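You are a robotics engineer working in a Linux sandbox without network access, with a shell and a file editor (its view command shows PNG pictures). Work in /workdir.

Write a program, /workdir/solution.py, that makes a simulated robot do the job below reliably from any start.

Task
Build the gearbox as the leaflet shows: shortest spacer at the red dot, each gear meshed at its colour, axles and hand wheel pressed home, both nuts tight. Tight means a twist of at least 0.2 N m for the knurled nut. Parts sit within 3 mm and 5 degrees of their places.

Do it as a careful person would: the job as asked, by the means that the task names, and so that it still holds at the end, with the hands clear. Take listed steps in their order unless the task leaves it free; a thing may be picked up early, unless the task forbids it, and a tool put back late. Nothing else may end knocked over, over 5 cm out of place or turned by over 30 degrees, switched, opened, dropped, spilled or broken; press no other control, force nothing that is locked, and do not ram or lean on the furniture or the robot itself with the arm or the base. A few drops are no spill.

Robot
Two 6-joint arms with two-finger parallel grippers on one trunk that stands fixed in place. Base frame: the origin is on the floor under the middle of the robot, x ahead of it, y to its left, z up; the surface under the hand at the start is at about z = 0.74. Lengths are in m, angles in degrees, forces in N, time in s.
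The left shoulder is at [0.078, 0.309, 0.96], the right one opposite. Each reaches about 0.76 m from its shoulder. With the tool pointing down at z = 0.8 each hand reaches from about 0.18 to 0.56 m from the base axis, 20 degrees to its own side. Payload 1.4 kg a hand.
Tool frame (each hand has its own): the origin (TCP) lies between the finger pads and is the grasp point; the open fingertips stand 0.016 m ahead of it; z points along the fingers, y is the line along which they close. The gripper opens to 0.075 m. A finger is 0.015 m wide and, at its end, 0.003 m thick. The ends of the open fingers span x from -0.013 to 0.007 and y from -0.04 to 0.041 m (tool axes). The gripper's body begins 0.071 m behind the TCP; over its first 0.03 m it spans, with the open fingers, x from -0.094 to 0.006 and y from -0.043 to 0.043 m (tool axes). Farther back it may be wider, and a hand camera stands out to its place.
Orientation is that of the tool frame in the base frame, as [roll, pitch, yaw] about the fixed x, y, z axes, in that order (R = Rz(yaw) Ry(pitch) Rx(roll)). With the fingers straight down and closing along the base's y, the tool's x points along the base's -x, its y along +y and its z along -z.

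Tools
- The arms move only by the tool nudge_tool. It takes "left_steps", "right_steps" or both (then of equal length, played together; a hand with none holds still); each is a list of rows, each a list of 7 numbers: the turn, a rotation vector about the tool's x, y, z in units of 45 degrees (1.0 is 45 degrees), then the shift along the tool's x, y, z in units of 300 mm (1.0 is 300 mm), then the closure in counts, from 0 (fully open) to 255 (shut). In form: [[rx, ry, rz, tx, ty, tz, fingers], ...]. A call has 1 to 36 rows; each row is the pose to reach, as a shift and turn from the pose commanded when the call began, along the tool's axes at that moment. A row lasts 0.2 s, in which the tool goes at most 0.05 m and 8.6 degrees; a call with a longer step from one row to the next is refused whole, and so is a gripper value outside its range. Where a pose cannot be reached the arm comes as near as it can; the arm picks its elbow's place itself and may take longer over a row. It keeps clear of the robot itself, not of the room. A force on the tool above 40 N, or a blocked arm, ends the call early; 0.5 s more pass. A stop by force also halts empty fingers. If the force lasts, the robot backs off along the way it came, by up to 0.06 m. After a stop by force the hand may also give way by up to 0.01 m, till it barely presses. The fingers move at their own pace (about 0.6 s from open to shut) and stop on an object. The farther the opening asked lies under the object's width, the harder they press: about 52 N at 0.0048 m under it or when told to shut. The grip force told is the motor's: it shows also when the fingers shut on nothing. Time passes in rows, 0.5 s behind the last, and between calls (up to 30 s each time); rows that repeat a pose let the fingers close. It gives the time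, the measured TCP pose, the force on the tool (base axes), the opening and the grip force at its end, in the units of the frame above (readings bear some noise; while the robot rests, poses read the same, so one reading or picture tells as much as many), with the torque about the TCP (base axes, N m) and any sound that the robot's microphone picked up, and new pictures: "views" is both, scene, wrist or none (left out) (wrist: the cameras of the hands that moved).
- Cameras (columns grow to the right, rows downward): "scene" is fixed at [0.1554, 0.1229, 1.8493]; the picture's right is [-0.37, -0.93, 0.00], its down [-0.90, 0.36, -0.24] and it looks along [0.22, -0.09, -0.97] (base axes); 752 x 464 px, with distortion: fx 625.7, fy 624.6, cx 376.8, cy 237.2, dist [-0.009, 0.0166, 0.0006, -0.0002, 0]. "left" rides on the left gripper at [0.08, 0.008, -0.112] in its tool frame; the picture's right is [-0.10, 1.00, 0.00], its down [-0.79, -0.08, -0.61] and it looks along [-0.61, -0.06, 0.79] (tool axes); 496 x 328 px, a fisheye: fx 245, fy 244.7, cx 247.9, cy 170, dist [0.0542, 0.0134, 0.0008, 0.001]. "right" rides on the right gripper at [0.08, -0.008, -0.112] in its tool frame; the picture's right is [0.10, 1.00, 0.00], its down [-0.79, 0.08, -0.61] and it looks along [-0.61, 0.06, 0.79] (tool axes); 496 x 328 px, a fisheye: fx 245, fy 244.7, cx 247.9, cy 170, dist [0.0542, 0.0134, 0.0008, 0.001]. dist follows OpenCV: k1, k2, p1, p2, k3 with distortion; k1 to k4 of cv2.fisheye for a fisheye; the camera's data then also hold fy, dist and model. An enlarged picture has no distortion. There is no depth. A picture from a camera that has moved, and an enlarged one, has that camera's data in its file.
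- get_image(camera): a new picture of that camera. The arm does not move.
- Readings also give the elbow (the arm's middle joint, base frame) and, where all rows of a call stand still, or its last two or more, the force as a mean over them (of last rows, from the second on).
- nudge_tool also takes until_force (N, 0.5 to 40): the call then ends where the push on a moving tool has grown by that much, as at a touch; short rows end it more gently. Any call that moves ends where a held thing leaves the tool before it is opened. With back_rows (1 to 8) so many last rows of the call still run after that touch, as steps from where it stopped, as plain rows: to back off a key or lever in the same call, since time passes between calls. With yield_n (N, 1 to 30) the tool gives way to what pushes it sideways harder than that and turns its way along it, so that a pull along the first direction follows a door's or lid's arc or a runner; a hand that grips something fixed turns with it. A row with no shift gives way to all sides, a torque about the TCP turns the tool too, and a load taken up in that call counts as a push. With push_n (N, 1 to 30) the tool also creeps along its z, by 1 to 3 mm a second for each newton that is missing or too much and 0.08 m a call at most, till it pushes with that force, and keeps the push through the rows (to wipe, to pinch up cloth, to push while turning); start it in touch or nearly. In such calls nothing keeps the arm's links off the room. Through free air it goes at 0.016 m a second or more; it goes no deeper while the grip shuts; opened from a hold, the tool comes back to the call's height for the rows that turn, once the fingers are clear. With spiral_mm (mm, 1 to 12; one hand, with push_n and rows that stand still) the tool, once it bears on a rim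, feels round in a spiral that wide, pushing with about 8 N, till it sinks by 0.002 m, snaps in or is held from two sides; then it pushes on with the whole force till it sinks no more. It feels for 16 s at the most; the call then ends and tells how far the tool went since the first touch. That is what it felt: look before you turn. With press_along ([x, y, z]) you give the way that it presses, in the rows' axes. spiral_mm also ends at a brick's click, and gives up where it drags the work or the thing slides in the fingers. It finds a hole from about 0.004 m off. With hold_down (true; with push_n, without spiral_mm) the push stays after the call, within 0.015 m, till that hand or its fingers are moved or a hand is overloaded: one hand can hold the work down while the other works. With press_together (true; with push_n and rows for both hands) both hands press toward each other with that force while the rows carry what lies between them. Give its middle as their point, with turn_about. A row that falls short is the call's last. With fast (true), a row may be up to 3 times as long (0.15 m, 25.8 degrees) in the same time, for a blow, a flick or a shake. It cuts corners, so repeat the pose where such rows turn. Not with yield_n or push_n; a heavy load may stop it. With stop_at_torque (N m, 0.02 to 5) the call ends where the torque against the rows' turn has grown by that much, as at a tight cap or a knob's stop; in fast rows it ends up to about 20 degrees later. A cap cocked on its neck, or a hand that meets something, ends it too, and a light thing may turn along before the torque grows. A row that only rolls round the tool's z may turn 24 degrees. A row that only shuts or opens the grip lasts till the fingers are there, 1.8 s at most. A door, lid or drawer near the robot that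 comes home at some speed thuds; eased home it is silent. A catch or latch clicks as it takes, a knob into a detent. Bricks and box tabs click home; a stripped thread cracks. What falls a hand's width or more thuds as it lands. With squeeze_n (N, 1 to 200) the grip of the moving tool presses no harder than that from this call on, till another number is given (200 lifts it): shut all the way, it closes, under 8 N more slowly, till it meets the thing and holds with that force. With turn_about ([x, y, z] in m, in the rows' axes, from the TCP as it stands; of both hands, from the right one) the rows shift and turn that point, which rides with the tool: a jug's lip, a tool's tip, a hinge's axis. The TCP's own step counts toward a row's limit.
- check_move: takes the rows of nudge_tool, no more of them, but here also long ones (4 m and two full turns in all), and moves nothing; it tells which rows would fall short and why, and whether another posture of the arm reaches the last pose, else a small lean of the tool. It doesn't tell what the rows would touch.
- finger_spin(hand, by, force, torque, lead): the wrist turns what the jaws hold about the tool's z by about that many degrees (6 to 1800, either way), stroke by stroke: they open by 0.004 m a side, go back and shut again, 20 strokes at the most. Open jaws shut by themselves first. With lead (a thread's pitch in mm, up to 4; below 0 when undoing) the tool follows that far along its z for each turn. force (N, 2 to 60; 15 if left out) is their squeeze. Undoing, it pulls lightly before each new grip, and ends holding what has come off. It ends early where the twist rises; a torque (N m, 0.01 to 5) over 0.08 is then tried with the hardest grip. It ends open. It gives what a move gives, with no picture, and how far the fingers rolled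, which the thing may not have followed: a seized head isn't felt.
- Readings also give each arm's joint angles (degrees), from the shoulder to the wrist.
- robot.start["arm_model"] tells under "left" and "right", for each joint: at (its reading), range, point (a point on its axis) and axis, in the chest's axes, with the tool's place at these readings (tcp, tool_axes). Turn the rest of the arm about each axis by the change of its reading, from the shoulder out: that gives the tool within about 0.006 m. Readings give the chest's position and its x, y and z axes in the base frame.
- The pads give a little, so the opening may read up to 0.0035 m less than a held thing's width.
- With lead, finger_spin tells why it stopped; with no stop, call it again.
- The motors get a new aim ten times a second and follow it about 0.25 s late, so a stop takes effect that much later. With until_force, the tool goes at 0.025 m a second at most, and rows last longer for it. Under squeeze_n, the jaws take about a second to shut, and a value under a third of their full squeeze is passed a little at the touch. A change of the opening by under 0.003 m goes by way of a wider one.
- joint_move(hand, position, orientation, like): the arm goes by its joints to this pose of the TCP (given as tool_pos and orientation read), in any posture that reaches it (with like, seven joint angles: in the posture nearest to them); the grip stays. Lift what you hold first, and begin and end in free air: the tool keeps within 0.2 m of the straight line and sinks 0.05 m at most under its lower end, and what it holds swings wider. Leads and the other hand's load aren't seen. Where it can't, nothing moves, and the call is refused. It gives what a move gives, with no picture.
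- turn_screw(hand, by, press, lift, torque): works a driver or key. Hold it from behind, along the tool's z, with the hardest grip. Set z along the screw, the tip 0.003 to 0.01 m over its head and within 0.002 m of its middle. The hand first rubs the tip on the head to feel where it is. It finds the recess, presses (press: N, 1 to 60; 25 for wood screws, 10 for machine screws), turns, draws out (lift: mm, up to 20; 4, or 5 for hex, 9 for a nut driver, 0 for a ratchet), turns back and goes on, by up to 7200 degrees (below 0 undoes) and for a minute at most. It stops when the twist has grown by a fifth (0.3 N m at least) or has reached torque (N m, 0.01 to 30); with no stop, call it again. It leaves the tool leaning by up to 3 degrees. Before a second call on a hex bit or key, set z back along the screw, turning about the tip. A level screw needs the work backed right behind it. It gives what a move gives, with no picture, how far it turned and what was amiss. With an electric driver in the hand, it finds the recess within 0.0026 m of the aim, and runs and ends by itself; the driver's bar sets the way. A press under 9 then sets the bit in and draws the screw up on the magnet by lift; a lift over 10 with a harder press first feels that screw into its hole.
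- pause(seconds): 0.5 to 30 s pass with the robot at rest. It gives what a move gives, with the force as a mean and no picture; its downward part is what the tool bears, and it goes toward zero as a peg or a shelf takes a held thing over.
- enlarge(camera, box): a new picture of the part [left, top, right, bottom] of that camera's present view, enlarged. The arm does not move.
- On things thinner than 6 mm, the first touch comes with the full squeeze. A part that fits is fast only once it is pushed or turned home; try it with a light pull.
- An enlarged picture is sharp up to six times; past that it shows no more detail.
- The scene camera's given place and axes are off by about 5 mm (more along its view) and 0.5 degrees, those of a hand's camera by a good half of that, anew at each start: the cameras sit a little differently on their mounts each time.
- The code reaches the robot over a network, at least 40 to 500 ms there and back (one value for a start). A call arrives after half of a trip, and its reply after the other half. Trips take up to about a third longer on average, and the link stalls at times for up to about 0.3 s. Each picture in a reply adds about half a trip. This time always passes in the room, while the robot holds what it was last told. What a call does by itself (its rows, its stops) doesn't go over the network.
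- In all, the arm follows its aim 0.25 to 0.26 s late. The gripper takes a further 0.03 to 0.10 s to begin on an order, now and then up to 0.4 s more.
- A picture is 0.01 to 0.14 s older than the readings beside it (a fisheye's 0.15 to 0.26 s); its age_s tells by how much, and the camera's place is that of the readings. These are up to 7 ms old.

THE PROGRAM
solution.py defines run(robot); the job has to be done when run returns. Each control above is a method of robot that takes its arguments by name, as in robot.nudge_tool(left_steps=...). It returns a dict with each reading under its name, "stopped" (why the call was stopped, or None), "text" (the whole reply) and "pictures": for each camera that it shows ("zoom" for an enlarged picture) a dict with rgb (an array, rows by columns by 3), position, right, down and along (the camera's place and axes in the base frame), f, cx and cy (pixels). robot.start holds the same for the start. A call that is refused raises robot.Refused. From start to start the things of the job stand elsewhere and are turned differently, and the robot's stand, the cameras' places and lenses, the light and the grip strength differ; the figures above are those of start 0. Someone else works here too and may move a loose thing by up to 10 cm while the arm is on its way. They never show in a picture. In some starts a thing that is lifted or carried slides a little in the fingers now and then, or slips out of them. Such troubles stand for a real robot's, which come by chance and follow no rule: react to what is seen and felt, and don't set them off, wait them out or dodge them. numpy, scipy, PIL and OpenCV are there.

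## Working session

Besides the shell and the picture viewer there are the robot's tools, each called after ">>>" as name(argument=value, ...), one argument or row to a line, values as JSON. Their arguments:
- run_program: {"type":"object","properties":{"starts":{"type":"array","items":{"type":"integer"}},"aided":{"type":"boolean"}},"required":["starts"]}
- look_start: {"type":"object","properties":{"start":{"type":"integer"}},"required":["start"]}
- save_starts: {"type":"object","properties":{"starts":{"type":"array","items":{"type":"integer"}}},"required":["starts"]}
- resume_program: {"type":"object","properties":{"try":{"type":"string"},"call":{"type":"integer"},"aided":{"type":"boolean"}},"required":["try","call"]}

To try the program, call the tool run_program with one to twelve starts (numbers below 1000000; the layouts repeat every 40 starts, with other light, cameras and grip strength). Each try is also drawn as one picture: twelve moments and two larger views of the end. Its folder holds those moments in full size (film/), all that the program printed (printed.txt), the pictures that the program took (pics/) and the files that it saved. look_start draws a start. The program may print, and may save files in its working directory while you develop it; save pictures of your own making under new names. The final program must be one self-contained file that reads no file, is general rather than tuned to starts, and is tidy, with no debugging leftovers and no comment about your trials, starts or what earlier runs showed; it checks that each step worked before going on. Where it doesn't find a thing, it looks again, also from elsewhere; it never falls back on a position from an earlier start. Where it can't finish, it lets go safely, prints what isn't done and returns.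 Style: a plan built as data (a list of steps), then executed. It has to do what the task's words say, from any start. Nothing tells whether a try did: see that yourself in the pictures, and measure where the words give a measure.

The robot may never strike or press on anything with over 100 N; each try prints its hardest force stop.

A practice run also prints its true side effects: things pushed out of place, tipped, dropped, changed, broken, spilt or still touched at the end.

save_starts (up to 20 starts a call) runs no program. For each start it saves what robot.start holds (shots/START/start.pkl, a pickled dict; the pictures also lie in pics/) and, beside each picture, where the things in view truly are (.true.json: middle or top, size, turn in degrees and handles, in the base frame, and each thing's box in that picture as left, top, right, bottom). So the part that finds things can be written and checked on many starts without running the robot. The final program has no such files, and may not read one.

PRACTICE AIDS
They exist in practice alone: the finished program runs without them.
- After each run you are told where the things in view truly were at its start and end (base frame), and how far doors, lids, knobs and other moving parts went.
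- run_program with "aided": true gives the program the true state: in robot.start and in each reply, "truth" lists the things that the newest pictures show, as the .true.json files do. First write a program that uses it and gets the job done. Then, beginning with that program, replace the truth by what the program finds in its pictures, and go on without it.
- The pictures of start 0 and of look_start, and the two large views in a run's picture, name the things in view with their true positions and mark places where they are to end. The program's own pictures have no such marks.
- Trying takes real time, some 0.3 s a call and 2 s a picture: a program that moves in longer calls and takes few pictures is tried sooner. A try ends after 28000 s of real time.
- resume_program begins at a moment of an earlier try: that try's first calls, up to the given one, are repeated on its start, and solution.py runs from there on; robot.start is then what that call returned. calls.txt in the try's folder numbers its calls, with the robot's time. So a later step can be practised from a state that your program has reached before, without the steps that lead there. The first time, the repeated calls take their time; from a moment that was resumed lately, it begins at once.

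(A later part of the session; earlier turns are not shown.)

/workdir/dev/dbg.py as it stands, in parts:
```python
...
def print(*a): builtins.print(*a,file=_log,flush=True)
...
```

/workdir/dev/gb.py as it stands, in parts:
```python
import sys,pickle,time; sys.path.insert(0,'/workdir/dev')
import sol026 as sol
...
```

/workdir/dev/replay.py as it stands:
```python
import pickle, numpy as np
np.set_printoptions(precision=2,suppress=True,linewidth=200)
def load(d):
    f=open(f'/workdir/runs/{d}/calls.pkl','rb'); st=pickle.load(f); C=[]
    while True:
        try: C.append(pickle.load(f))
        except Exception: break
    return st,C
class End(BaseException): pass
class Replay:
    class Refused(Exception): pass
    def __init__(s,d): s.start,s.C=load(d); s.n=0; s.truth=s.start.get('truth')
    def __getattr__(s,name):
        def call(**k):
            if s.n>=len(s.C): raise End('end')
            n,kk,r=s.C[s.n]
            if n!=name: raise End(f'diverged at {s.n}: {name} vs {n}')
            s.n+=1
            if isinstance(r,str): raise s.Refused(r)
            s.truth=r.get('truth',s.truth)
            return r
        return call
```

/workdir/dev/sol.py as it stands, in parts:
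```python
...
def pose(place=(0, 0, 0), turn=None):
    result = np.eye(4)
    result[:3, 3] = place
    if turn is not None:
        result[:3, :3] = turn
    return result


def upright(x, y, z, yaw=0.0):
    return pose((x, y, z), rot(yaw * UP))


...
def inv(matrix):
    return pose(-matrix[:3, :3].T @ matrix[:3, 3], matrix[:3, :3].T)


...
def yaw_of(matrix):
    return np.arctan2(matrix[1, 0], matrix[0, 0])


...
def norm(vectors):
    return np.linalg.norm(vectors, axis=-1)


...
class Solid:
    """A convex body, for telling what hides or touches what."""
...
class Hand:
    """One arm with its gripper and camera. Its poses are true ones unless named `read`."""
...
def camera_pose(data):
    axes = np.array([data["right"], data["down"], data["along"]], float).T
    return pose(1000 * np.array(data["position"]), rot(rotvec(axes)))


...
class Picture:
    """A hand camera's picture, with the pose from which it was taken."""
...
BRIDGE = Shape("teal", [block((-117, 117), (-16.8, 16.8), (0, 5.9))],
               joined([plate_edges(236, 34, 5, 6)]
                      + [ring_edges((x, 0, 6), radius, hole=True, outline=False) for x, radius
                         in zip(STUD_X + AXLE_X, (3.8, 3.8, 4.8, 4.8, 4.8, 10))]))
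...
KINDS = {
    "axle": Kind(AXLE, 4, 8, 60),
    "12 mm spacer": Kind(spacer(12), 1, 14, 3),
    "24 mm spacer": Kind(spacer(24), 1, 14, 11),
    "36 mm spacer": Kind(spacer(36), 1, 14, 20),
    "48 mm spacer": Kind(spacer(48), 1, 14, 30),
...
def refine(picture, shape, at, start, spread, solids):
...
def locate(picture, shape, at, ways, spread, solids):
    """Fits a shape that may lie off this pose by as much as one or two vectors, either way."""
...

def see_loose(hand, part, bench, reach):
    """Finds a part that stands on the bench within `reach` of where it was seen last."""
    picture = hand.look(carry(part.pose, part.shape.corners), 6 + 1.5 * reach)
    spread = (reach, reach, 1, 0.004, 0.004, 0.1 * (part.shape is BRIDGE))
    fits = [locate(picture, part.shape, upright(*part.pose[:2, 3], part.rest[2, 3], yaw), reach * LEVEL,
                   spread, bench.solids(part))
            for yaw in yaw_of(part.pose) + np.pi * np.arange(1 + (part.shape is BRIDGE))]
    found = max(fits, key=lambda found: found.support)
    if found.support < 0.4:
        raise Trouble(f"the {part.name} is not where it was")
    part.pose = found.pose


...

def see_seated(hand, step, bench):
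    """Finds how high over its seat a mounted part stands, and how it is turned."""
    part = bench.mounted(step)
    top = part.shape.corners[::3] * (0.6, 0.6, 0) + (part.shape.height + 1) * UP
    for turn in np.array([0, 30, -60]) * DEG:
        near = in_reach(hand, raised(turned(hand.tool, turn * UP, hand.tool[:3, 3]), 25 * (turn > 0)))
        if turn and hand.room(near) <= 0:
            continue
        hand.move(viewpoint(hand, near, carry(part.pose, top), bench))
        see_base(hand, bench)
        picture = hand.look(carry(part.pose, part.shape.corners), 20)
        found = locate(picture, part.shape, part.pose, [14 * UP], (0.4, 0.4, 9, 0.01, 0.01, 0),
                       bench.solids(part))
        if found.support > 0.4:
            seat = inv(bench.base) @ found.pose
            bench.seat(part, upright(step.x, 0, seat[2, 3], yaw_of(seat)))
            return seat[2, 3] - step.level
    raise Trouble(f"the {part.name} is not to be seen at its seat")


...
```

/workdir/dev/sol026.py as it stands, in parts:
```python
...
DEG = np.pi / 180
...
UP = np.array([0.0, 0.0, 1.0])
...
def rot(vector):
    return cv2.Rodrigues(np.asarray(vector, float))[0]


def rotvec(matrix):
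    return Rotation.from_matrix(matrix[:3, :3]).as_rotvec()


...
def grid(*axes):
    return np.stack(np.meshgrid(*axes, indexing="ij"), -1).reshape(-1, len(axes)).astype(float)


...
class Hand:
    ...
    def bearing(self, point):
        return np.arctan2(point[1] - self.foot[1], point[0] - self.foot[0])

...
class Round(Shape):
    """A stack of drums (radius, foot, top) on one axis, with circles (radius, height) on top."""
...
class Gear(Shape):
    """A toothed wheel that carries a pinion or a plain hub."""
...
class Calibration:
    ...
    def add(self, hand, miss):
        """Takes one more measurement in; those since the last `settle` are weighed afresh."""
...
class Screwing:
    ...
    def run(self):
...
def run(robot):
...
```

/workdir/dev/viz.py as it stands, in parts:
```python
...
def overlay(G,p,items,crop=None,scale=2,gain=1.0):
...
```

```bash
cd /workdir
export OMP_NUM_THREADS=1 OPENBLAS_NUM_THREADS=1; pkill -f gb.py; cat > dev/mkcases.py <<'E'
import sys,pickle,os; sys.path.insert(0,'/workdir/dev')
from replay import load
for d in sys.argv[1:]:
    st,C=load(d); o=sum(1 for _ in open(f'/workdir/runs/{d}/calls.txt'))-len(C); f=open(f'/workdir/runs/{d}/locate.pkl','rb'); out={}
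    while True:
        try: r=pickle.load(f)
        except EOFError: break
        c=r[2]
        if c not in out: lens=C[c-1-o][2]['pictures']; out[c]=[r,r,lens.get('zoom') or lens[r[3]],C[c-1-o][2].get('truth')]
        elif r[-1]>out[c][1][-1]: out[c][1]=r
    pickle.dump((st,list(out.values())),open(f'/workdir/state/cases_{d}.pkl','wb'))
E
python3 dev/mkcases.py 026_start{0,1,2,3,4,5,6,7,8,9,10,11}; cat > dev/cases.py <<'E'
import sys,pickle,glob; sys.path.insert(0,'/workdir/dev')
import sol
from sol import *
import viz
np.set_printoptions(precision=2,suppress=True,linewidth=200); cv2.setNumThreads(1)
def cases(run,keep=lambda who,name:True):
    for f in sorted(glob.glob(f'/workdir/state/cases_{run}.pkl')):
        st,L=pickle.load(open(f,'rb'))
        class R: start=st
        for first,best,lens,truth in L:
            n,who,c,hn,err,white,read,width,sn,at,ways,spread,near,_,_=first
            if not keep(who,sn): continue
            h=Hand(R,hn); h.error,h.white,h.read,h.width=err,white,read,width; h.read_mount=inv(read)@camera_pose(lens); h.robot=h.reply=None
            yield dict(id=f.split('cases_')[1][:-4].replace('start','')+':%d'%best[0],n=best[0],who=who,p=Picture(lens,h),name=sn,shape=KINDS[sn].shape if sn in KINDS else getattr(sol,sn,None),at=at,ways=ways,spread=spread,near=near,pose=best[-2],sup=best[-1],truth=truth)
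def solids(c):
    if 'solids' not in c: c['solids']=[(a,Solid(s)) for a,s in c['near']]
    return c['solids']
def F(v): return '['+' '.join('%.1f'%x for x in np.ravel(v))+']'
def ov(c,shape=None,at=None,gain=1.3,crop=30): return viz.overlay(vars(sol),c['p'],[(shape or c['shape'],c['pose'] if at is None else at,solids(c))],crop,gain=gain)
E
cat dev/viz.py; cat > dev/t_size.py <<'E'
from cases import *
from collections import defaultdict
R=defaultdict(list); names=sys.argv[1:]
for c in cases('026*',lambda w,n:w in('see_loose','see_seated') and (not names or any(a in n for a in names))):
    if c['sup']<.6: continue
    p=c['p']; at=upright(*c['pose'][:3,3],yaw_of(c['pose'])); f=refine(p,c['shape'],at,at,(9,9,9,.004,.004,.1*(c['shape'] is BRIDGE)),solids(c))
    z=c['at'][2,3]; ray=f.pose[:3,3]-p.eye
    if -ray[2]/norm(ray)<.45 or f.support<.5: continue
    R[c['name'].replace('red ','').replace('blue ','').replace('green ',''),c['who']].append((100*(ray[2]/(z-p.eye[2])-1),f.support))
for k in sorted(R): a=np.array(R[k]); print(k,len(a),'est/true-1 %%: med %.2f mad %.2f'%(np.median(a[:,0]),1.48*np.median(abs(a[:,0]-np.median(a[:,0])))),'sup %.2f'%a[:,1].mean())
E
cd dev; python3 t_size.py
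```

```text
import numpy as np, cv2
from PIL import Image
def grid(ims,cols,out='/tmp/a.png',size=None):
    if size: ims=[cv2.resize(i,(size,int(size*i.shape[0]/i.shape[1])),interpolation=cv2.INTER_AREA if size<i.shape[1] else cv2.INTER_CUBIC) for i in ims]
    w=max(i.shape[1] for i in ims); h=max(i.shape[0] for i in ims); rows=(len(ims)+cols-1)//cols
    m=np.zeros((rows*h,cols*w,3),np.uint8)
    for k,i in enumerate(ims):
        if i.ndim==2: i=np.dstack([i]*3)
        m[(k//cols)*h:(k//cols)*h+i.shape[0],(k%cols)*w:(k%cols)*w+i.shape[1]]=i
    Image.fromarray(m).save(out)
def overlay(G,p,items,crop=None,scale=2,gain=1.0):
    im=cv2.resize(np.clip(p.lens['rgb']*float(gain),0,255).astype(np.uint8),None,fx=scale,fy=scale,interpolation=cv2.INTER_CUBIC); allp=[]
    for it in items:
        shape,at=it[:2]; sol=it[2] if len(it)>2 else ()
        e,px,n=G['edges_in_view'](p,shape,at,sol)
        for q,o in zip(px,e.outline):
            q=(q+.5)*scale-.5; allp.append(q)
            cv2.circle(im,(int(q[0]*16),int(q[1]*16)),14,(0,255,0) if o else (255,255,0),-1,cv2.LINE_AA,4)
    if crop and allp:
        a=np.array(allp); c=(a.min(0)+a.max(0))/2; h=np.ptp(a,axis=0).max()/2+crop
        im=cv2.getRectSubPix(im,(int(2*h),int(2*h)),(float(c[0]),float(c[1])))
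    return im
('12 mm spacer', 'see_loose') 26 est/true-1 %: med 0.30 mad 0.64 sup 0.85
('12 mm spacer', 'see_seated') 12 est/true-1 %: med 0.11 mad 0.26 sup 0.82
('24 mm spacer', 'see_loose') 29 est/true-1 %: med -0.17 mad 0.61 sup 0.80
('24 mm spacer', 'see_seated') 12 est/true-1 %: med 0.18 mad 0.13 sup 0.81
('36 mm spacer', 'see_loose') 26 est/true-1 %: med 0.29 mad 0.23 sup 0.82
('36 mm spacer', 'see_seated') 12 est/true-1 %: med 0.23 mad 0.29 sup 0.83
('48 mm spacer', 'see_loose') 26 est/true-1 %: med 0.19 mad 0.27 sup 0.83
('48 mm spacer', 'see_seated') 12 est/true-1 %: med 0.20 mad 0.22 sup 0.85
('axle', 'see_loose') 115 est/true-1 %: med 0.36 mad 0.40 sup 0.92
('axle', 'see_seated') 48 est/true-1 %: med 0.37 mad 0.21 sup 0.91
('bridge', 'see_loose') 24 est/true-1 %: med 0.24 mad 0.40 sup 0.95
('bridge', 'see_seated') 12 est/true-1 %: med 0.07 mad 0.08 sup 0.89
('gear', 'see_loose') 66 est/true-1 %: med -0.10 mad 0.63 sup 0.94
('gear', 'see_seated') 35 est/true-1 %: med -0.17 mad 0.11 sup 0.92
('hand wheel', 'see_loose') 17 est/true-1 %: med 1.17 mad 1.07 sup 0.80
('hand wheel', 'see_seated') 6 est/true-1 %: med 0.91 mad 0.14 sup 0.84
('nut', 'see_loose') 35 est/true-1 %: med -1.07 mad 0.54 sup 0.85
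('nut', 'see_seated') 16 est/true-1 %: med -0.61 mad 0.21 sup 0.80
('orange gear', 'see_loose') 23 est/true-1 %: med 0.28 mad 0.96 sup 0.69
('orange gear', 'see_seated') 7 est/true-1 %: med -0.16 mad 0.17 sup 0.75
('pillar', 'see_loose') 58 est/true-1 %: med 0.34 mad 0.47 sup 0.84
('pillar', 'see_seated') 20 est/true-1 %: med 0.10 mad 0.17 sup 0.81
```

```bash
cd /workdir/dev; cat > /tmp/v.py <<'E'
import sys; sys.path.insert(0,'/workdir/dev')
from cases import *
ims=[]
for s,nm in (('3','nut'),('8','nut'),('2','nut'),('6','hand wheel'),('2','hand wheel'),('10','hand wheel')):
    c=next(cases('026_start'+s,lambda w,n:w=='see_grip' and n==nm)); ims.append(ov(c,gain=1.6,crop=40)); print(c['id'],c['sup'])
viz.grid(ims,3,size=620)
E
python3 /tmp/v.py
```

```text
026_3:136 0.6531375415049494
026_8:139 0.8536423955739039
026_2:128 0.7621624697859808
026_6:169 0.6575657088922291
026_2:149 0.8528299708470577
026_10:165 0.8688357030902216
```

View /tmp/a.png

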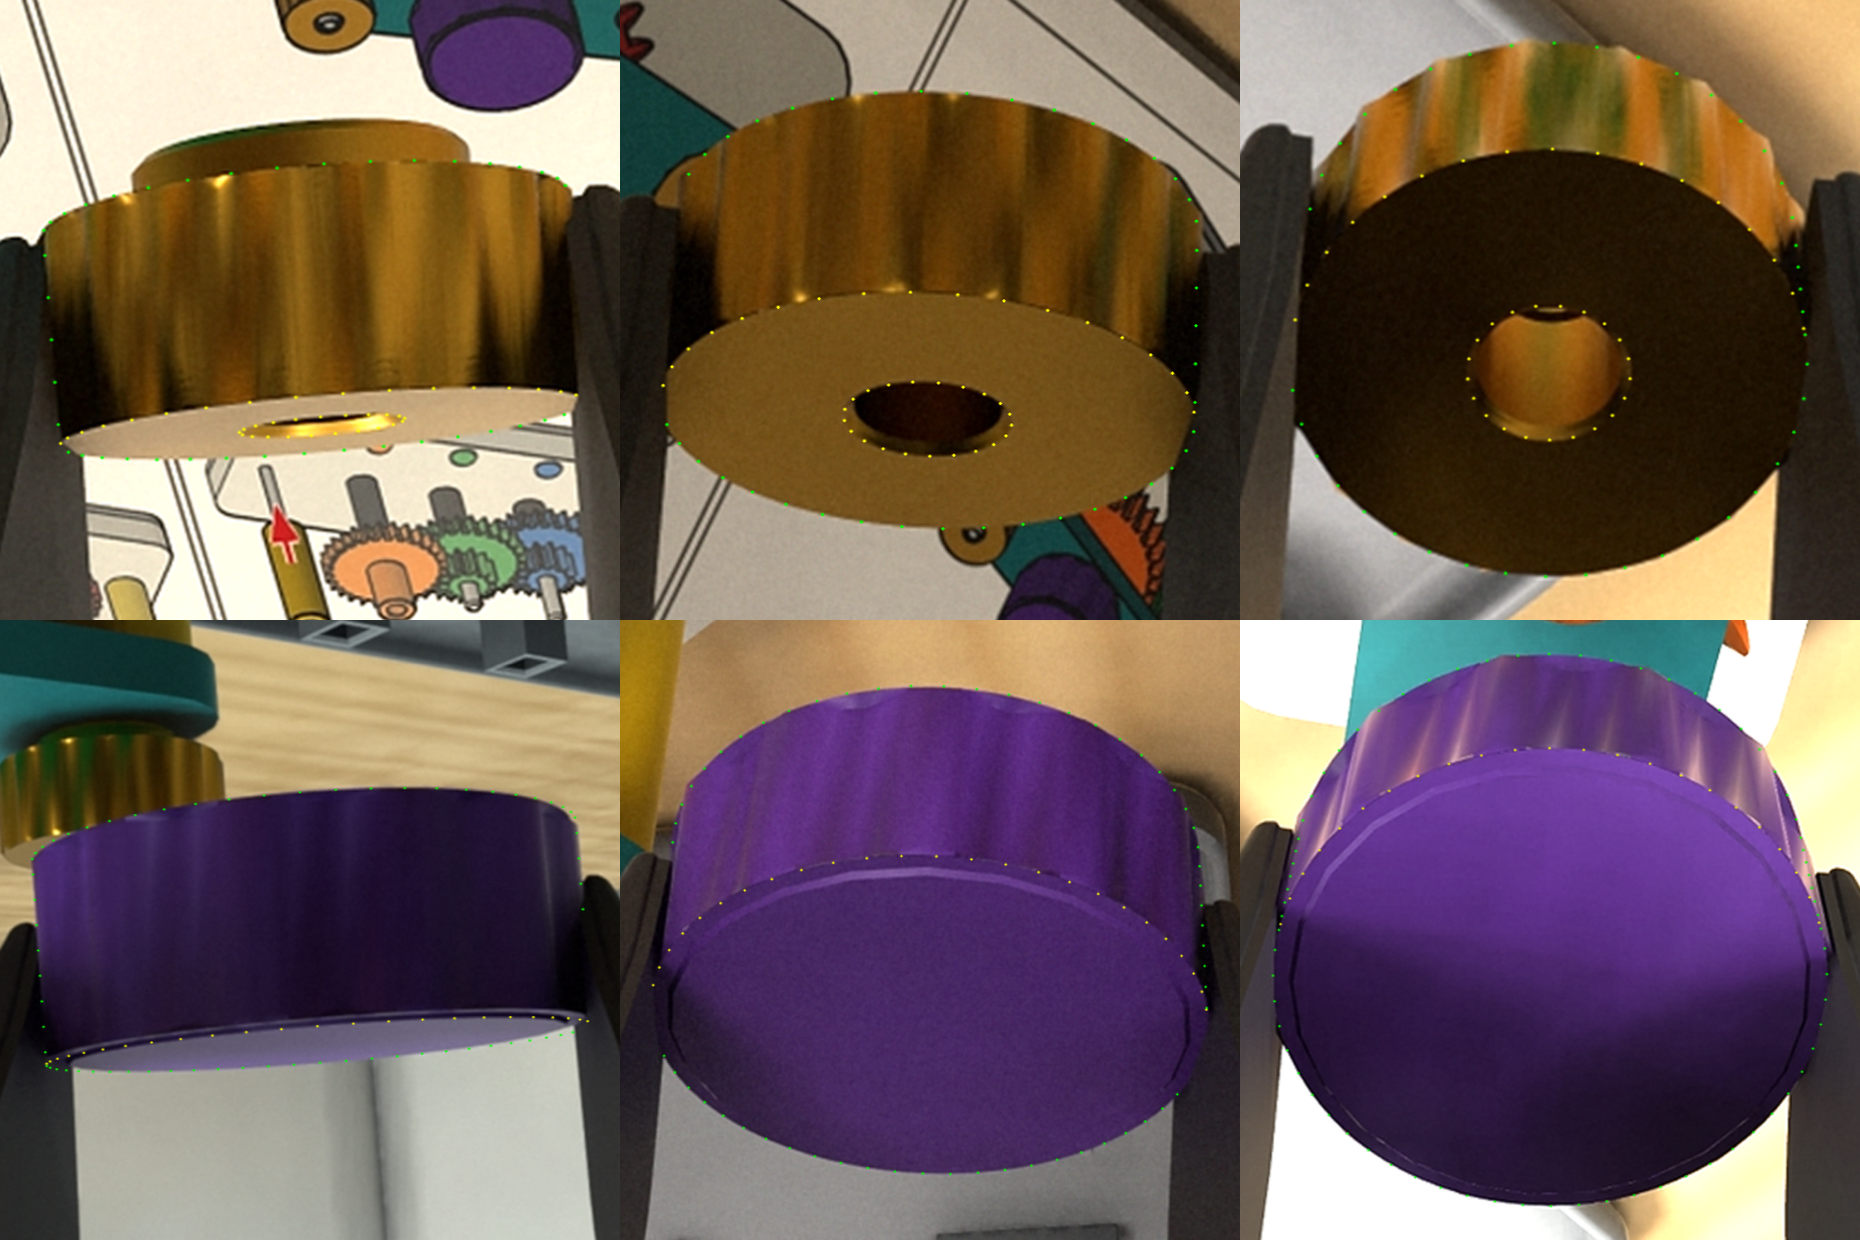

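```bash
cd /workdir/dev; export OMP_NUM_THREADS=1 OPENBLAS_NUM_THREADS=1; cat > /tmp/v.py <<'E'
import sys; sys.path.insert(0,'/workdir/dev')
from cases import *
nm=sys.argv[1]
CS=[c for c in cases('026*',lambda w,n:n==nm) if c['sup']>.34]
def ev(tag,sh):
    sup=[];e=[];g=[];el=[]
    for c in CS:
        p=c['p']; at=c['pose']; f=refine(p,sh,at,at,(5,5,5,.006,.006,0),solids(c)); ray=f.pose[:3,3]-p.eye; st=-ray[2]/norm(ray)
        sup.append((f.support,st))
        if c['who']=='see_seated' and st>.45: e.append(100*(ray[2]/(c['at'][2,3]-p.eye[2])-1))
        if c['who']=='see_loose' and st>.45: el.append(100*(ray[2]/(c['at'][2,3]-p.eye[2])-1))
        if st<.3: g.append(norm(ray)-norm(at[:3,3]-p.eye))
    sup=np.array(sup); lo=sup[:,1]<.35
    print(tag,'sup %.3f low %.3f'%(sup[~lo,0].mean(),sup[lo,0].mean()),'seated %.2f sd %.2f loose %.2f'%(np.median(e),np.std(e),np.median(el)),'graze %.2f'%np.mean(g),flush=True)
if nm=='nut':
    for R,z,col,b in ((12.35,3,0,3.9),(12.45,3,0,3.9),(12.45,2.8,0,3.9),(12.45,2.9,0,3.9),(12.45,3.1,0,3.9),(12.55,3,0,3.9),(12.45,3,0,4),(12.45,3,0,3.8),(12.45,3,8,3.9),(12.45,3,8.25,3.9),(12.45,3,8.5,3.9),(12.45,3,9,3.9)):
        ev((R,z,col,b),Round('brass',[(R,z,13)]+[(col,0.3,z)]*bool(col),[(b,13)]))
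else:
    for R,H,cap in ((21.6,16,0),(21.4,15.8,0),(21.4,15.6,0),(21.4,15.4,0),(21.4,15.2,0),(21.4,15,0),(21.4,15.4,19.5),(21.4,15.4,20),(21.4,15.4,20.5)):
        ev((R,H,cap),Round('purple',[(R,0,H)]+[(cap,H,16)]*bool(cap)))
E
python3 /tmp/v.py nut > /tmp/n.txt & python3 /tmp/v.py "hand wheel"; wait; cat /tmp/n.txt
```

```text
(21.6, 16, 0) sup 0.826 low 0.667 seated 0.88 sd 0.25 loose 1.14 graze 0.71
(21.4, 15.8, 0) sup 0.826 low 0.679 seated -0.11 sd 0.24 loose 0.16 graze -0.52
(21.4, 15.6, 0) sup 0.842 low 0.716 seated -0.37 sd 0.19 loose -0.21 graze -0.59
(21.4, 15.4, 0) sup 0.835 low 0.780 seated -0.71 sd 0.18 loose -0.57 graze -0.90
(21.4, 15.2, 0) sup 0.796 low 0.720 seated -1.16 sd 0.26 loose -0.84 graze -2.05
(21.4, 15, 0) sup 0.725 low 0.634 seated -1.58 sd 0.46 loose -1.01 graze -3.36
(21.4, 15.4, 19.5) sup 0.636 low 0.686 seated -0.60 sd 0.19 loose -0.56 graze -0.24
(21.4, 15.4, 20) sup 0.674 low 0.691 seated -0.79 sd 0.20 loose -0.62 graze -0.05
(21.4, 15.4, 20.5) sup 0.575 low 0.609 seated -0.72 sd 0.22 loose -0.55 graze -0.28
(12.35, 3, 0, 3.9) sup 0.817 low 0.517 seated -0.53 sd 0.51 loose -1.13 graze -0.23
(12.45, 3, 0, 3.9) sup 0.828 low 0.534 seated 0.06 sd 0.50 loose -0.57 graze 0.35
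(12.45, 2.8, 0, 3.9) sup 0.822 low 0.535 seated 0.28 sd 0.53 loose -0.24 graze 1.58
(12.45, 2.9, 0, 3.9) sup 0.824 low 0.541 seated 0.16 sd 0.52 loose -0.38 graze 1.00
(12.45, 3.1, 0, 3.9) sup 0.826 low 0.536 seated -0.07 sd 0.49 loose -0.75 graze 0.07
(12.55, 3, 0, 3.9) sup 0.834 low 0.551 seated 0.65 sd 0.50 loose -0.02 graze 0.95
(12.45, 3, 0, 4) sup 0.821 low 0.530 seated 0.11 sd 0.49 loose -0.53 graze 0.40
(12.45, 3, 0, 3.8) sup 0.803 low 0.542 seated 0.07 sd 0.51 loose -0.61 graze 0.28
(12.45, 3, 8, 3.9) sup 0.829 low 0.566 seated 0.06 sd 0.50 loose -0.57 graze 0.59
(12.45, 3, 8.25, 3.9) sup 0.826 low 0.530 seated 0.06 sd 0.50 loose -0.57 graze 0.63
(12.45, 3, 8.5, 3.9) sup 0.817 low 0.520 seated 0.06 sd 0.50 loose -0.58 graze 0.56
(12.45, 3, 9, 3.9) sup 0.813 low 0.496 seated 0.05 sd 0.50 loose -0.56 graze 0.53
```

```bash
cd /workdir/dev; cat > /tmp/v.py <<'E'
import sys; sys.path.insert(0,'/workdir/dev')
from cases import *
ims=[]; seen=set()
for c in cases('026*'):
    k=(c['id'].split(':')[0],c['who'],c['name'])
    if c['sup']<.56 and c['sup']>.0 and k not in seen and not (c['who']=='see_seated' and c['name']=='hand wheel'):
        seen.add(k); im=cv2.resize(ov(c,gain=1.3,crop=30),(400,400),interpolation=cv2.INTER_AREA); cv2.putText(im,f"{c['id'][4:]} {c['who'][4:]} {c['sup']:.2f}",(3,20),0,.6,(255,0,255),2); ims.append(im)
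print(len(ims)); viz.grid(ims[:25],5)
E
python3 /tmp/v.py
```

```text
31
```

View /tmp/a.png

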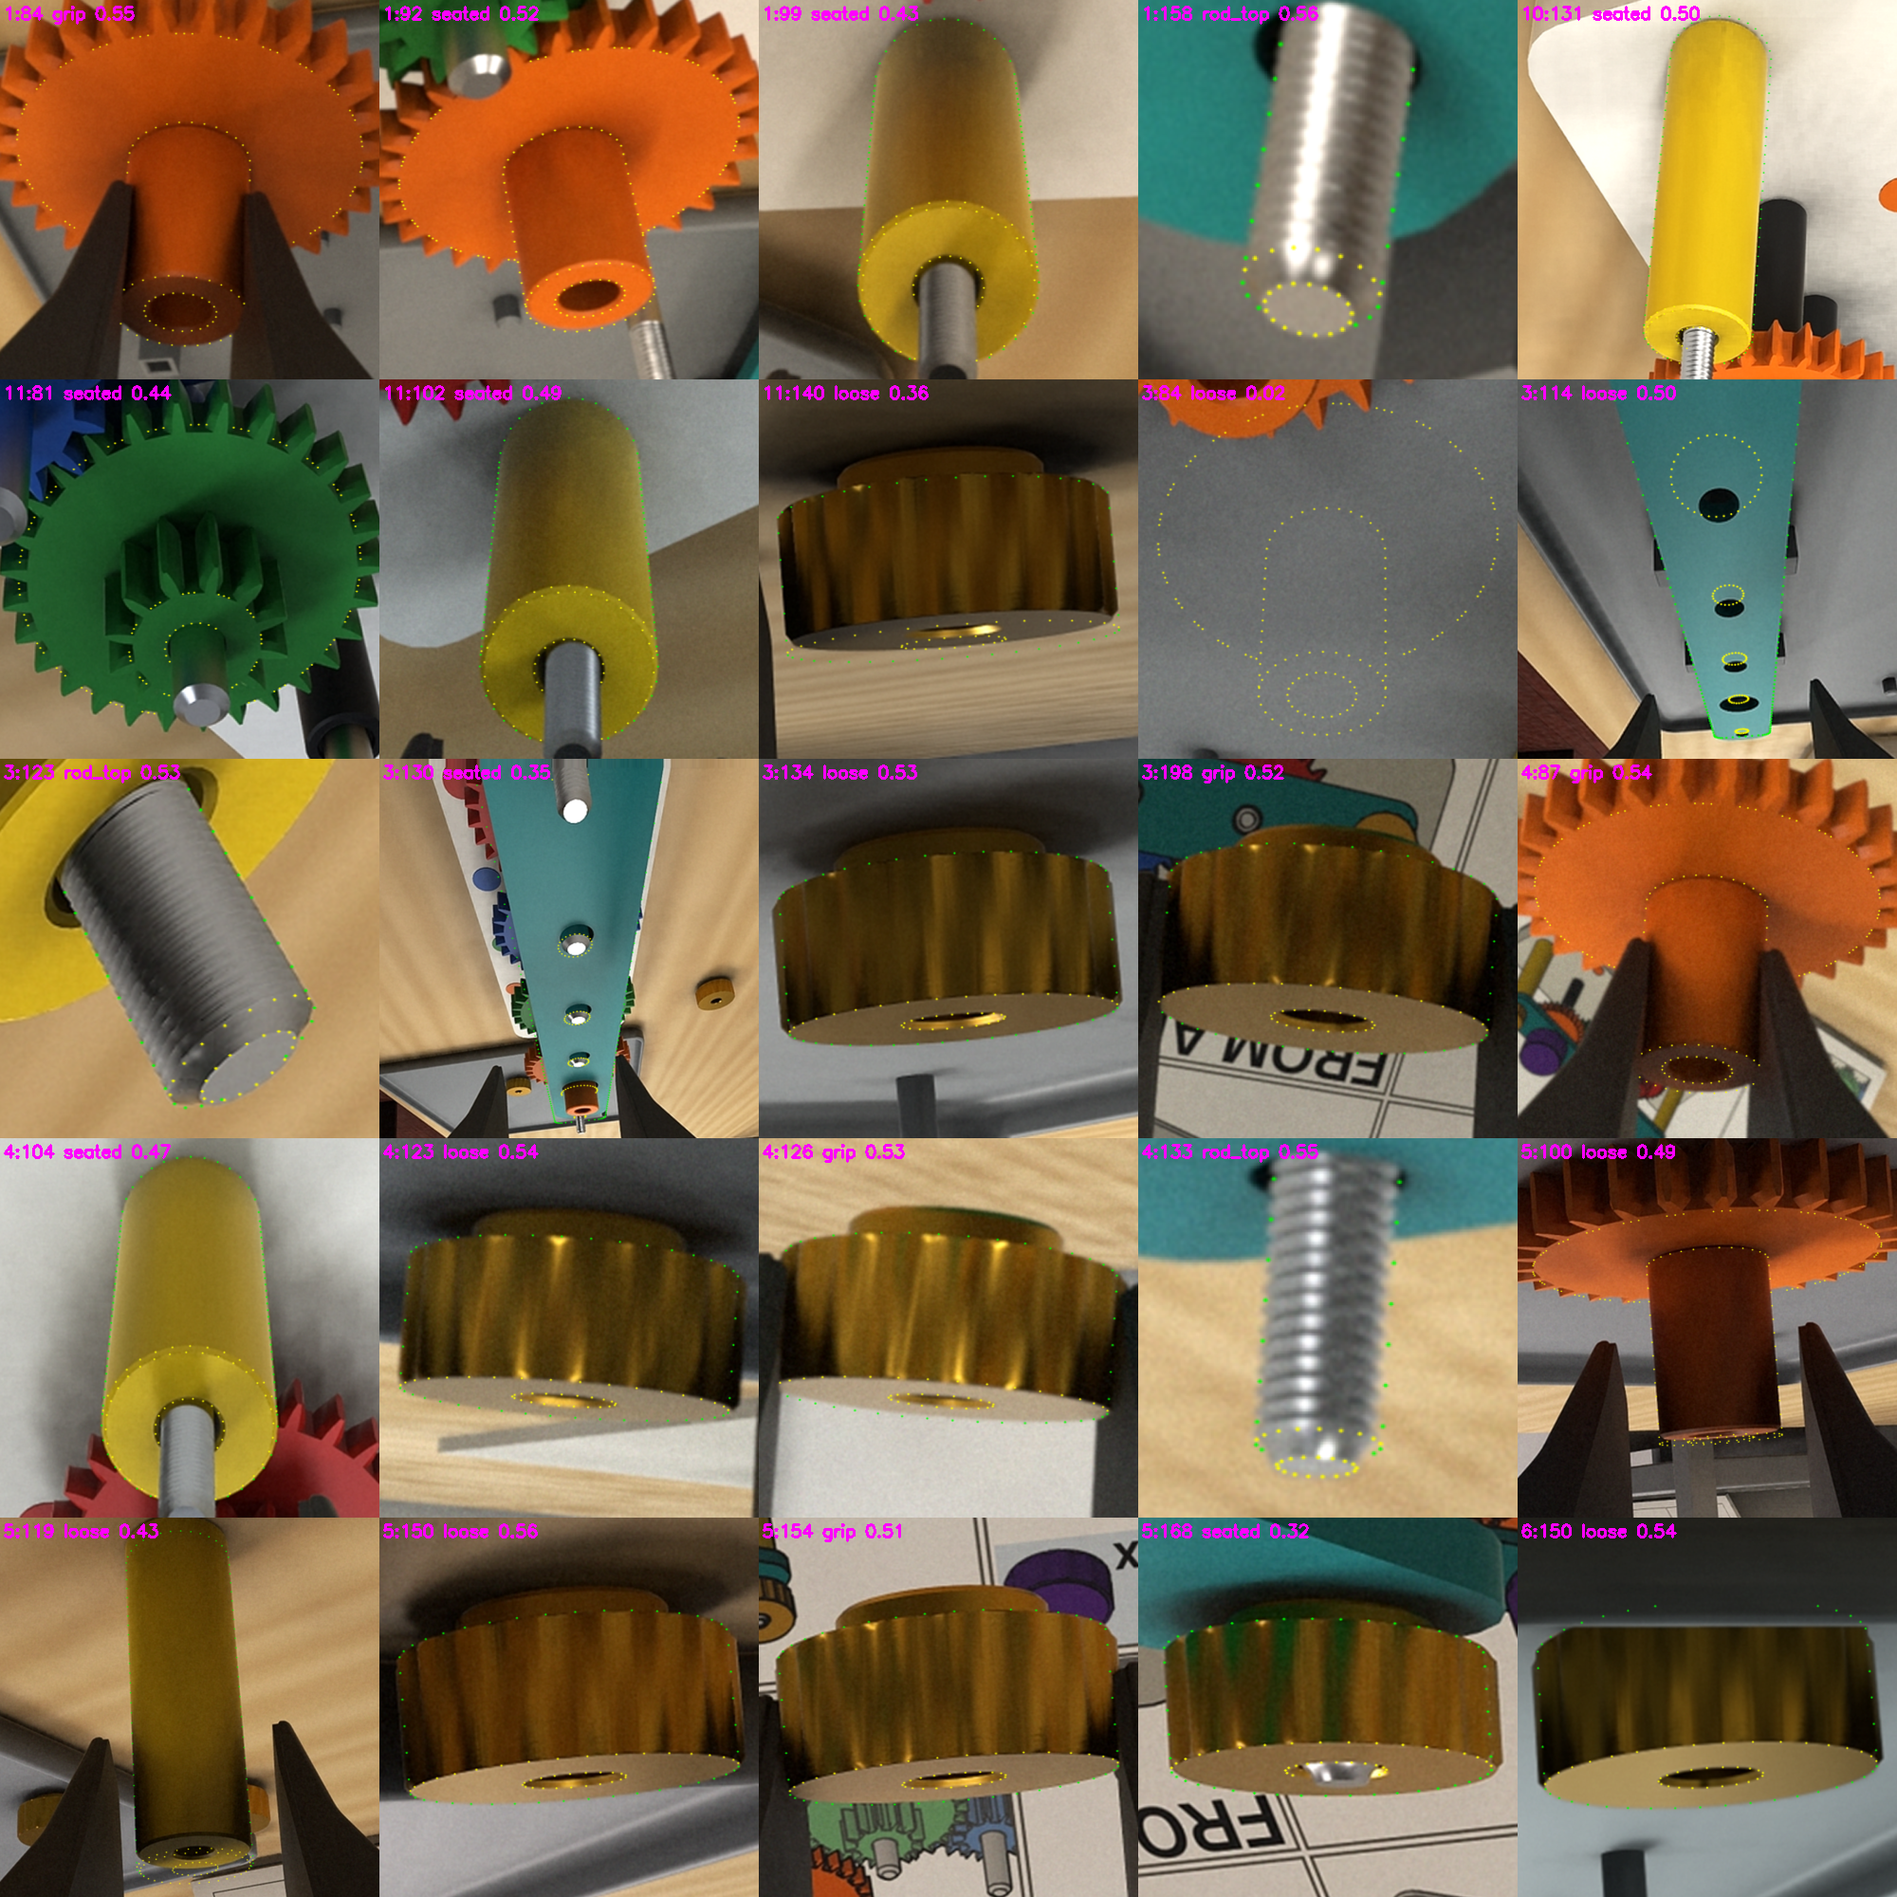

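```bash
cd /workdir/dev; export OMP_NUM_THREADS=1 OPENBLAS_NUM_THREADS=1; cat > t_shape.py <<'E'
from cases import *
nm=sys.argv[1]
CS=[c for c in cases('026*',lambda w,n:n==nm) if c['sup']>.42]
def ev(tag,sh):
    sup=[];e=[];g=[];el=[]
    for c in CS:
        p=c['p']; at=c['pose']; f=refine(p,sh,at,at,(5,5,5,.006,.006,0),solids(c)); ray=f.pose[:3,3]-p.eye; st=-ray[2]/norm(ray)
        sup.append((f.support,st))
        if c['who']=='see_seated' and st>.45: e.append(100*(ray[2]/(c['at'][2,3]-p.eye[2])-1))
        if c['who']=='see_loose' and st>.45: el.append(100*(ray[2]/(c['at'][2,3]-p.eye[2])-1))
        if st<.3: g.append(norm(ray)-norm(at[:3,3]-p.eye))
    sup=np.array(sup); lo=sup[:,1]<.35
    print(tag,'sup %.3f low %.3f'%(sup[~lo,0].mean(),sup[lo,0].mean()),'seated %.2f sd %.2f loose %.2f'%(np.median(e),np.std(e),np.median(el)),'graze %.2f'%np.mean(g),flush=True)
if nm=='nut':
    for R,ch,t in ((13,.5,12.5),(12.9,.5,12.5),(12.8,.4,12.5),(12.7,.3,12.5),(12.8,.6,12.5),(12.8,.4,12.4),(12.8,.4,12.3)):
        ev((R,ch,t),Round('brass',[(R,3,13),(8,0,3.4)],[(3.9,13),(t,13)],ch))
else:
    for R,H,ch,cs in ((9,34,0,[4.9]),(9,34,.5,[4.9,8.5]),(9,34,.5,[4.3,8.5]),(9,34,0,[4.3]),(9,34,0,[4.7]),(8.9,34,0,[4.9]),(8.8,34,0,[4.9]),(8.9,34,.3,[4.8,8.6]),(9,33.7,0,[4.9]),(9,34.3,0,[4.9])):
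        g=Gear('orange',hub=(R,8,H)); g.hub=Round('orange',[(R,8-ch,H)],[(r,H) for r in cs],ch); ev((R,H,ch,cs),g)
E
python3 t_shape.py nut > /tmp/n.txt & python3 t_shape.py "orange gear"; wait; cat /tmp/n.txt
```

```text
(9, 34, 0, [4.9]) sup 0.694 low 0.877 seated -0.01 sd 0.44 loose 0.42 graze 0.53
(9, 34, 0.5, [4.9, 8.5]) sup 0.792 low 0.888 seated -0.08 sd 0.18 loose 0.30 graze 0.67
(9, 34, 0.5, [4.3, 8.5]) sup 0.731 low 0.905 seated -0.04 sd 0.22 loose 0.36 graze 0.66
(9, 34, 0, [4.3]) sup 0.754 low 0.884 seated 0.30 sd 0.39 loose 0.66 graze 0.53
(9, 34, 0, [4.7]) sup 0.696 low 0.880 seated 0.10 sd 0.44 loose 0.38 graze 0.53
(8.9, 34, 0, [4.9]) sup 0.688 low 0.877 seated -0.04 sd 0.36 loose 0.29 graze 0.42
(8.8, 34, 0, [4.9]) sup 0.666 low 0.799 seated -0.07 sd 0.27 loose 0.16 graze 0.43
(8.9, 34, 0.3, [4.8, 8.6]) sup 0.759 low 0.850 seated -0.12 sd 0.22 loose 0.34 graze 0.43
(9, 33.7, 0, [4.9]) sup 0.709 low 0.857 seated -0.08 sd 0.31 loose 0.38 graze 0.05
(9, 34.3, 0, [4.9]) sup 0.647 low 0.824 seated 0.09 sd 0.47 loose 0.40 graze 0.55
(13, 0.5, 12.5) sup 0.729 low 0.649 seated 0.78 sd 0.57 loose 0.12 graze -0.52
(12.9, 0.5, 12.5) sup 0.756 low 0.672 seated 0.56 sd 0.55 loose 0.01 graze -0.73
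(12.8, 0.4, 12.5) sup 0.779 low 0.691 seated 0.42 sd 0.55 loose -0.14 graze -0.80
(12.7, 0.3, 12.5) sup 0.786 low 0.709 seated 0.45 sd 0.53 loose -0.17 graze -0.51
(12.8, 0.6, 12.5) sup 0.735 low 0.665 seated 0.21 sd 0.51 loose -0.28 graze -1.67
(12.8, 0.4, 12.4) sup 0.769 low 0.704 seated 0.04 sd 0.58 loose -0.53 graze -0.96
(12.8, 0.4, 12.3) sup 0.734 low 0.691 seated -0.39 sd 0.60 loose -0.77 graze -1.10
```

```bash
cd /workdir; export OMP_NUM_THREADS=1 OPENBLAS_NUM_THREADS=1; cat > dev/ga.py <<'E'
import sys,pickle,time; sys.path.insert(0,'/workdir/dev')
import sol026 as sol
from sol026 import *
from replay import load,Replay
cv2.setNumThreads(1)
out=[]; _s=Hand.send
def send(h,aims,*a,**k):
    r=_s(h,aims,*a,**k); b=rot(-h.bearing(h.read[:3,3])*UP)
    f=sys._getframe(1); f=f.f_back if f.f_code.co_name=='move' else f
    out.append((h.robot.n,h.name[0],f.f_code.co_name,len(aims),b@(h.read[:3,3]-aims[-1][:3,3]),b@rotvec(h.read@inv(aims[-1]))/DEG,b@h.force,r)); return r
Hand.send=send
sol.run(Replay(sys.argv[1])); pickle.dump(out,open(f'/workdir/state/ga_{sys.argv[1]}.pkl','wb'))
E
python3 dev/ga.py 026_start4 >/dev/null & python3 dev/ga.py 026_start1 > /dev/null; wait; python3 - <<'E'
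import pickle,numpy as np
np.set_printoptions(precision=1,suppress=True,linewidth=200)
O=pickle.load(open('/workdir/state/ga_026_start4.pkl','rb'))
for o in O:
    if 690<o[0]<746: print(*o[:7],(o[7] or '')[:20])
print()
O=pickle.load(open('/workdir/state/ga_026_start1.pkl','rb'))
for o in O:
    if 823<o[0]: print(*o[:7],(o[7] or '')[:20])
E
```

```text
691 l fingers 1 [0.4 1.6 0.4] [0.4 0.  0.3] [-2.3 -0.7  0.2] 
692 l turn_to 24 [ 1.3 -0.1  0. ] [-0.5 -0.3 -0.3] [-4.3  0.9 -0.6] 
693 l fingers 1 [ 0.9 -0.4 -0.3] [-0.2  0.1  0.1] [-6.4  1.7 -0.1] 
694 l turn_to 24 [0.9 1.  0.1] [0.1 0.1 0.6] [-6.3 -1.5 -0.2] 
695 l fingers 1 [ 0.9  0.6 -0.1] [0.1 0.  0.4] [-5.3 -1.2  0.1] 
696 l turn_to 13 [-0.8  0.1 -2.7] [-0.1  0.3 -0.4] [ 2.4  0.1 -0.3] 
698 l turn_to 13 [0.2 0.3 0.6] [-0.2 -0.2 -0.1] [-5.8  1.8 -1.2] 
699 l fingers 1 [-0.1  0.5 -0.8] [-0.1 -0.1 -0.1] [-0.8  0.5  0.6] 
700 l turn_to 24 [-1.3 -9.  -6. ] [ -1.    6.  104.7] [-2.2  1.2 -1.1] stopped in row 7 (le
701 l fingers 1 [0.4 0.4 0.3] [-0.1 -0.   0. ] [-2.8  0.5 -0.5] 
703 l turn_to 7 [ 0.  -1.1  1.4] [-0.4 -0.1  0. ] [1.7 0.4 0.3] 
704 l fingers 1 [-0.5 -0.7 -0.3] [-0.1 -0.2  0. ] [ 4.3 -0.8  1.6] 
705 l turn_to 24 [  0.4 -12.5  -7.2] [ -1.2   9.5 142.1] [-6.9  3.2 -0.4] stopped in row 2 (le
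706 l fingers 1 [-0.5  0.3 -0.9] [0.1 0.1 0.8] [-3.8  0.9 -0.7] 
708 l turn_to 12 [-0.3  1.1 -2.6] [-0.   0.3  0.4] [ 3.7 -0.  -1. ] 
709 l run 5 [ 0.   1.2 -3.1] [-0.1 -0.2  0.4] [ 1.6 -0.1 -1.9] 
710 l see_seated 4 [-1.8 -1.1 -4.7] [ 0.2  0.4 -0.4] [ 2.7 -1.   0.3] 
714 l travel 39 [-0.  -2.2 -1.6] [0.2 0.1 0.2] [-1.3  0.1 -1. ] 
715 r travel 15 [ 2.5 -2.1 -0.4] [-0.5  0.  -0.5] [-0.2  0.2  0.7] 
717 r pick 10 [ 2.4 -3.1 -1.5] [-0.2  0.5 -0.4] [-0.3 -0.1  1.9] 
719 r pick 1 [ 3.  -2.5 -1.8] [-0.1  0.5 -0.3] [ 1.7 -1.  -1.1] 
721 r fingers 1 [ 3.5 -3.7 -1.6] [-0.1  0.3 -0.5] [-0.4  0.3 -0.1] 
722 r pick 6 [ 2.5 -4.3 -1.1] [-0.2  0.4 -0.6] [ 0.3  1.1 -1. ] 
723 r travel 29 [ 2.1 -6.  -1.1] [0.1 0.3 0.1] [-1.2  0.2  0.4] 
726 r go 4 [ 2.6 -7.  -0.6] [-0.2 -0.1 -0.6] [-5.2  0.2 -0.2] 
727 r go 6 [ 0.5 -7.6 -1.5] [-0.2  0.4 -0.7] [ 1.   0.3 -0.2] 
728 r go 6 [ 3.5 -8.   4.4] [-0.2 -0.3 -0.5] [-6.  -1.2  5.5] 
729 r go 6 [ 3.  -5.1 -3.4] [-0.3  0.2 -0.3] [-2.2  0.1 -0.4] 
730 r go 6 [ 0.1 -5.6 -3.2] [-0.3  0.6 -0.3] [2.4 1.  0.9] 
731 r go 6 [ 2.3 -5.7  4.4] [-0.2 -0.  -0.2] [ 2.2 -1.   8.9] 
732 r go 6 [ 3.  -6.1 12.7] [-0.  -0.6 -0.2] [-5.6 -0.9 20.7] 
733 r go 2 [ 3.5 -5.9 15.4] [ 0.1 -1.  -0.2] [-5.3 -0.9 21.8] 
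734 r go 2 [ 3.6 -6.  17.5] [ 0.1 -1.  -0.3] [-8.4 -1.4 25.4] 
735 r go 2 [ 3.4 -5.9 18.7] [ 0.3 -0.9 -0.4] [-9.  -1.3 26.9] 
736 r go 2 [ 2.9 -5.5 19.5] [ 0.4 -0.8 -0.4] [-8.8 -1.8 27.9] 
737 r go 2 [ 2.6 -5.5 20.4] [ 0.4 -0.8 -0.5] [-12.8  -2.3  28.9] 
738 r go 2 [ 1.1 -5.4 20.7] [ 0.4 -0.5 -0.5] [-10.5  -2.1  33.1] 
739 r go 5 [ 4.1 -5.6  9.2] [ 0.4 -1.  -0.5] [-8.3 -1.5 12.9] 
740 r fingers 1 [ 4.4 -6.5 12.6] [ 0.6 -1.3 -0.7] [-0.3 -0.  -0.2] 
741 r let_go 5 [ 2.  -6.9 -5.7] [ 0.1  0.2 -0.3] [ 0.2  0.3 -1.5] 
742 r see_seated 2 [ 3.6 -6.3 -0.3] [-0.1 -0.1 -0.3] [-0.4 -0.4  0. ] 
745 r see_seated 6 [ 2.2 -6.4 -4. ] [-0.3  0.3 -0.6] [ 4.9 -0.   0.5] 

824 r go 6 [-0.4  3.3  2.6] [-0.2 -0.1 -0.2] [ 0.9 -0.1  0.8] 
825 r go 6 [0.7 3.3 4.6] [-0.1 -0.4 -0.2] [4.2 0.  6.7] 
826 r go 6 [ 0.7  3.4 12.9] [ 0.2 -0.8 -0.1] [-0.8  1.2 16.5] 
827 r go 2 [ 1.2  2.8 15.3] [ 0.2 -0.8 -0.1] [-4.  -0.3 17.8] 
828 r go 2 [ 1.8  2.7 17.7] [ 0.2 -1.1 -0.1] [-4.5  0.2 21.5] 
829 r go 2 [ 2.   2.6 20. ] [ 0.2 -1.4 -0.2] [-6.   1.  25.6] 
830 r go 2 [ 3.7  3.2 21.4] [ 0.4 -1.6 -0. ] [-7.2  0.6 24.1] 
831 r go 2 [ 3.3  3.1 19.7] [ 0.6 -1.4 -0.1] [2.1 0.1 9.2] 
832 r go 2 [ 3.3  3.6 22.2] [ 0.6 -1.4 -0.1] [-0.3 -0.5 12.5] 
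833 r go 5 [-0.5  3.6  8.4] [ 0.7 -0.1 -0. ] [-0.4  0.3 -9.5] 
834 r fingers 1 [ 1.2  4.  11. ] [ 0.6 -0.7 -0.1] [ 0.3  0.1 -2.6] 
835 r let_go 5 [ 2.9  3.4 12.3] [ 0.6 -1.2 -0.1] [-3.1  0.6 -1.5] 
836 r see_seated 5 [ 0.9  2.9 11.8] [ 0.5 -0.8  0.5] [ 2.6 -0.3  0.2] 
840 r travel 42 [-1.8 -0.   2.1] [ 1.2  0.4 -0.1] [ 0.4  0.1 -0.4] 
```

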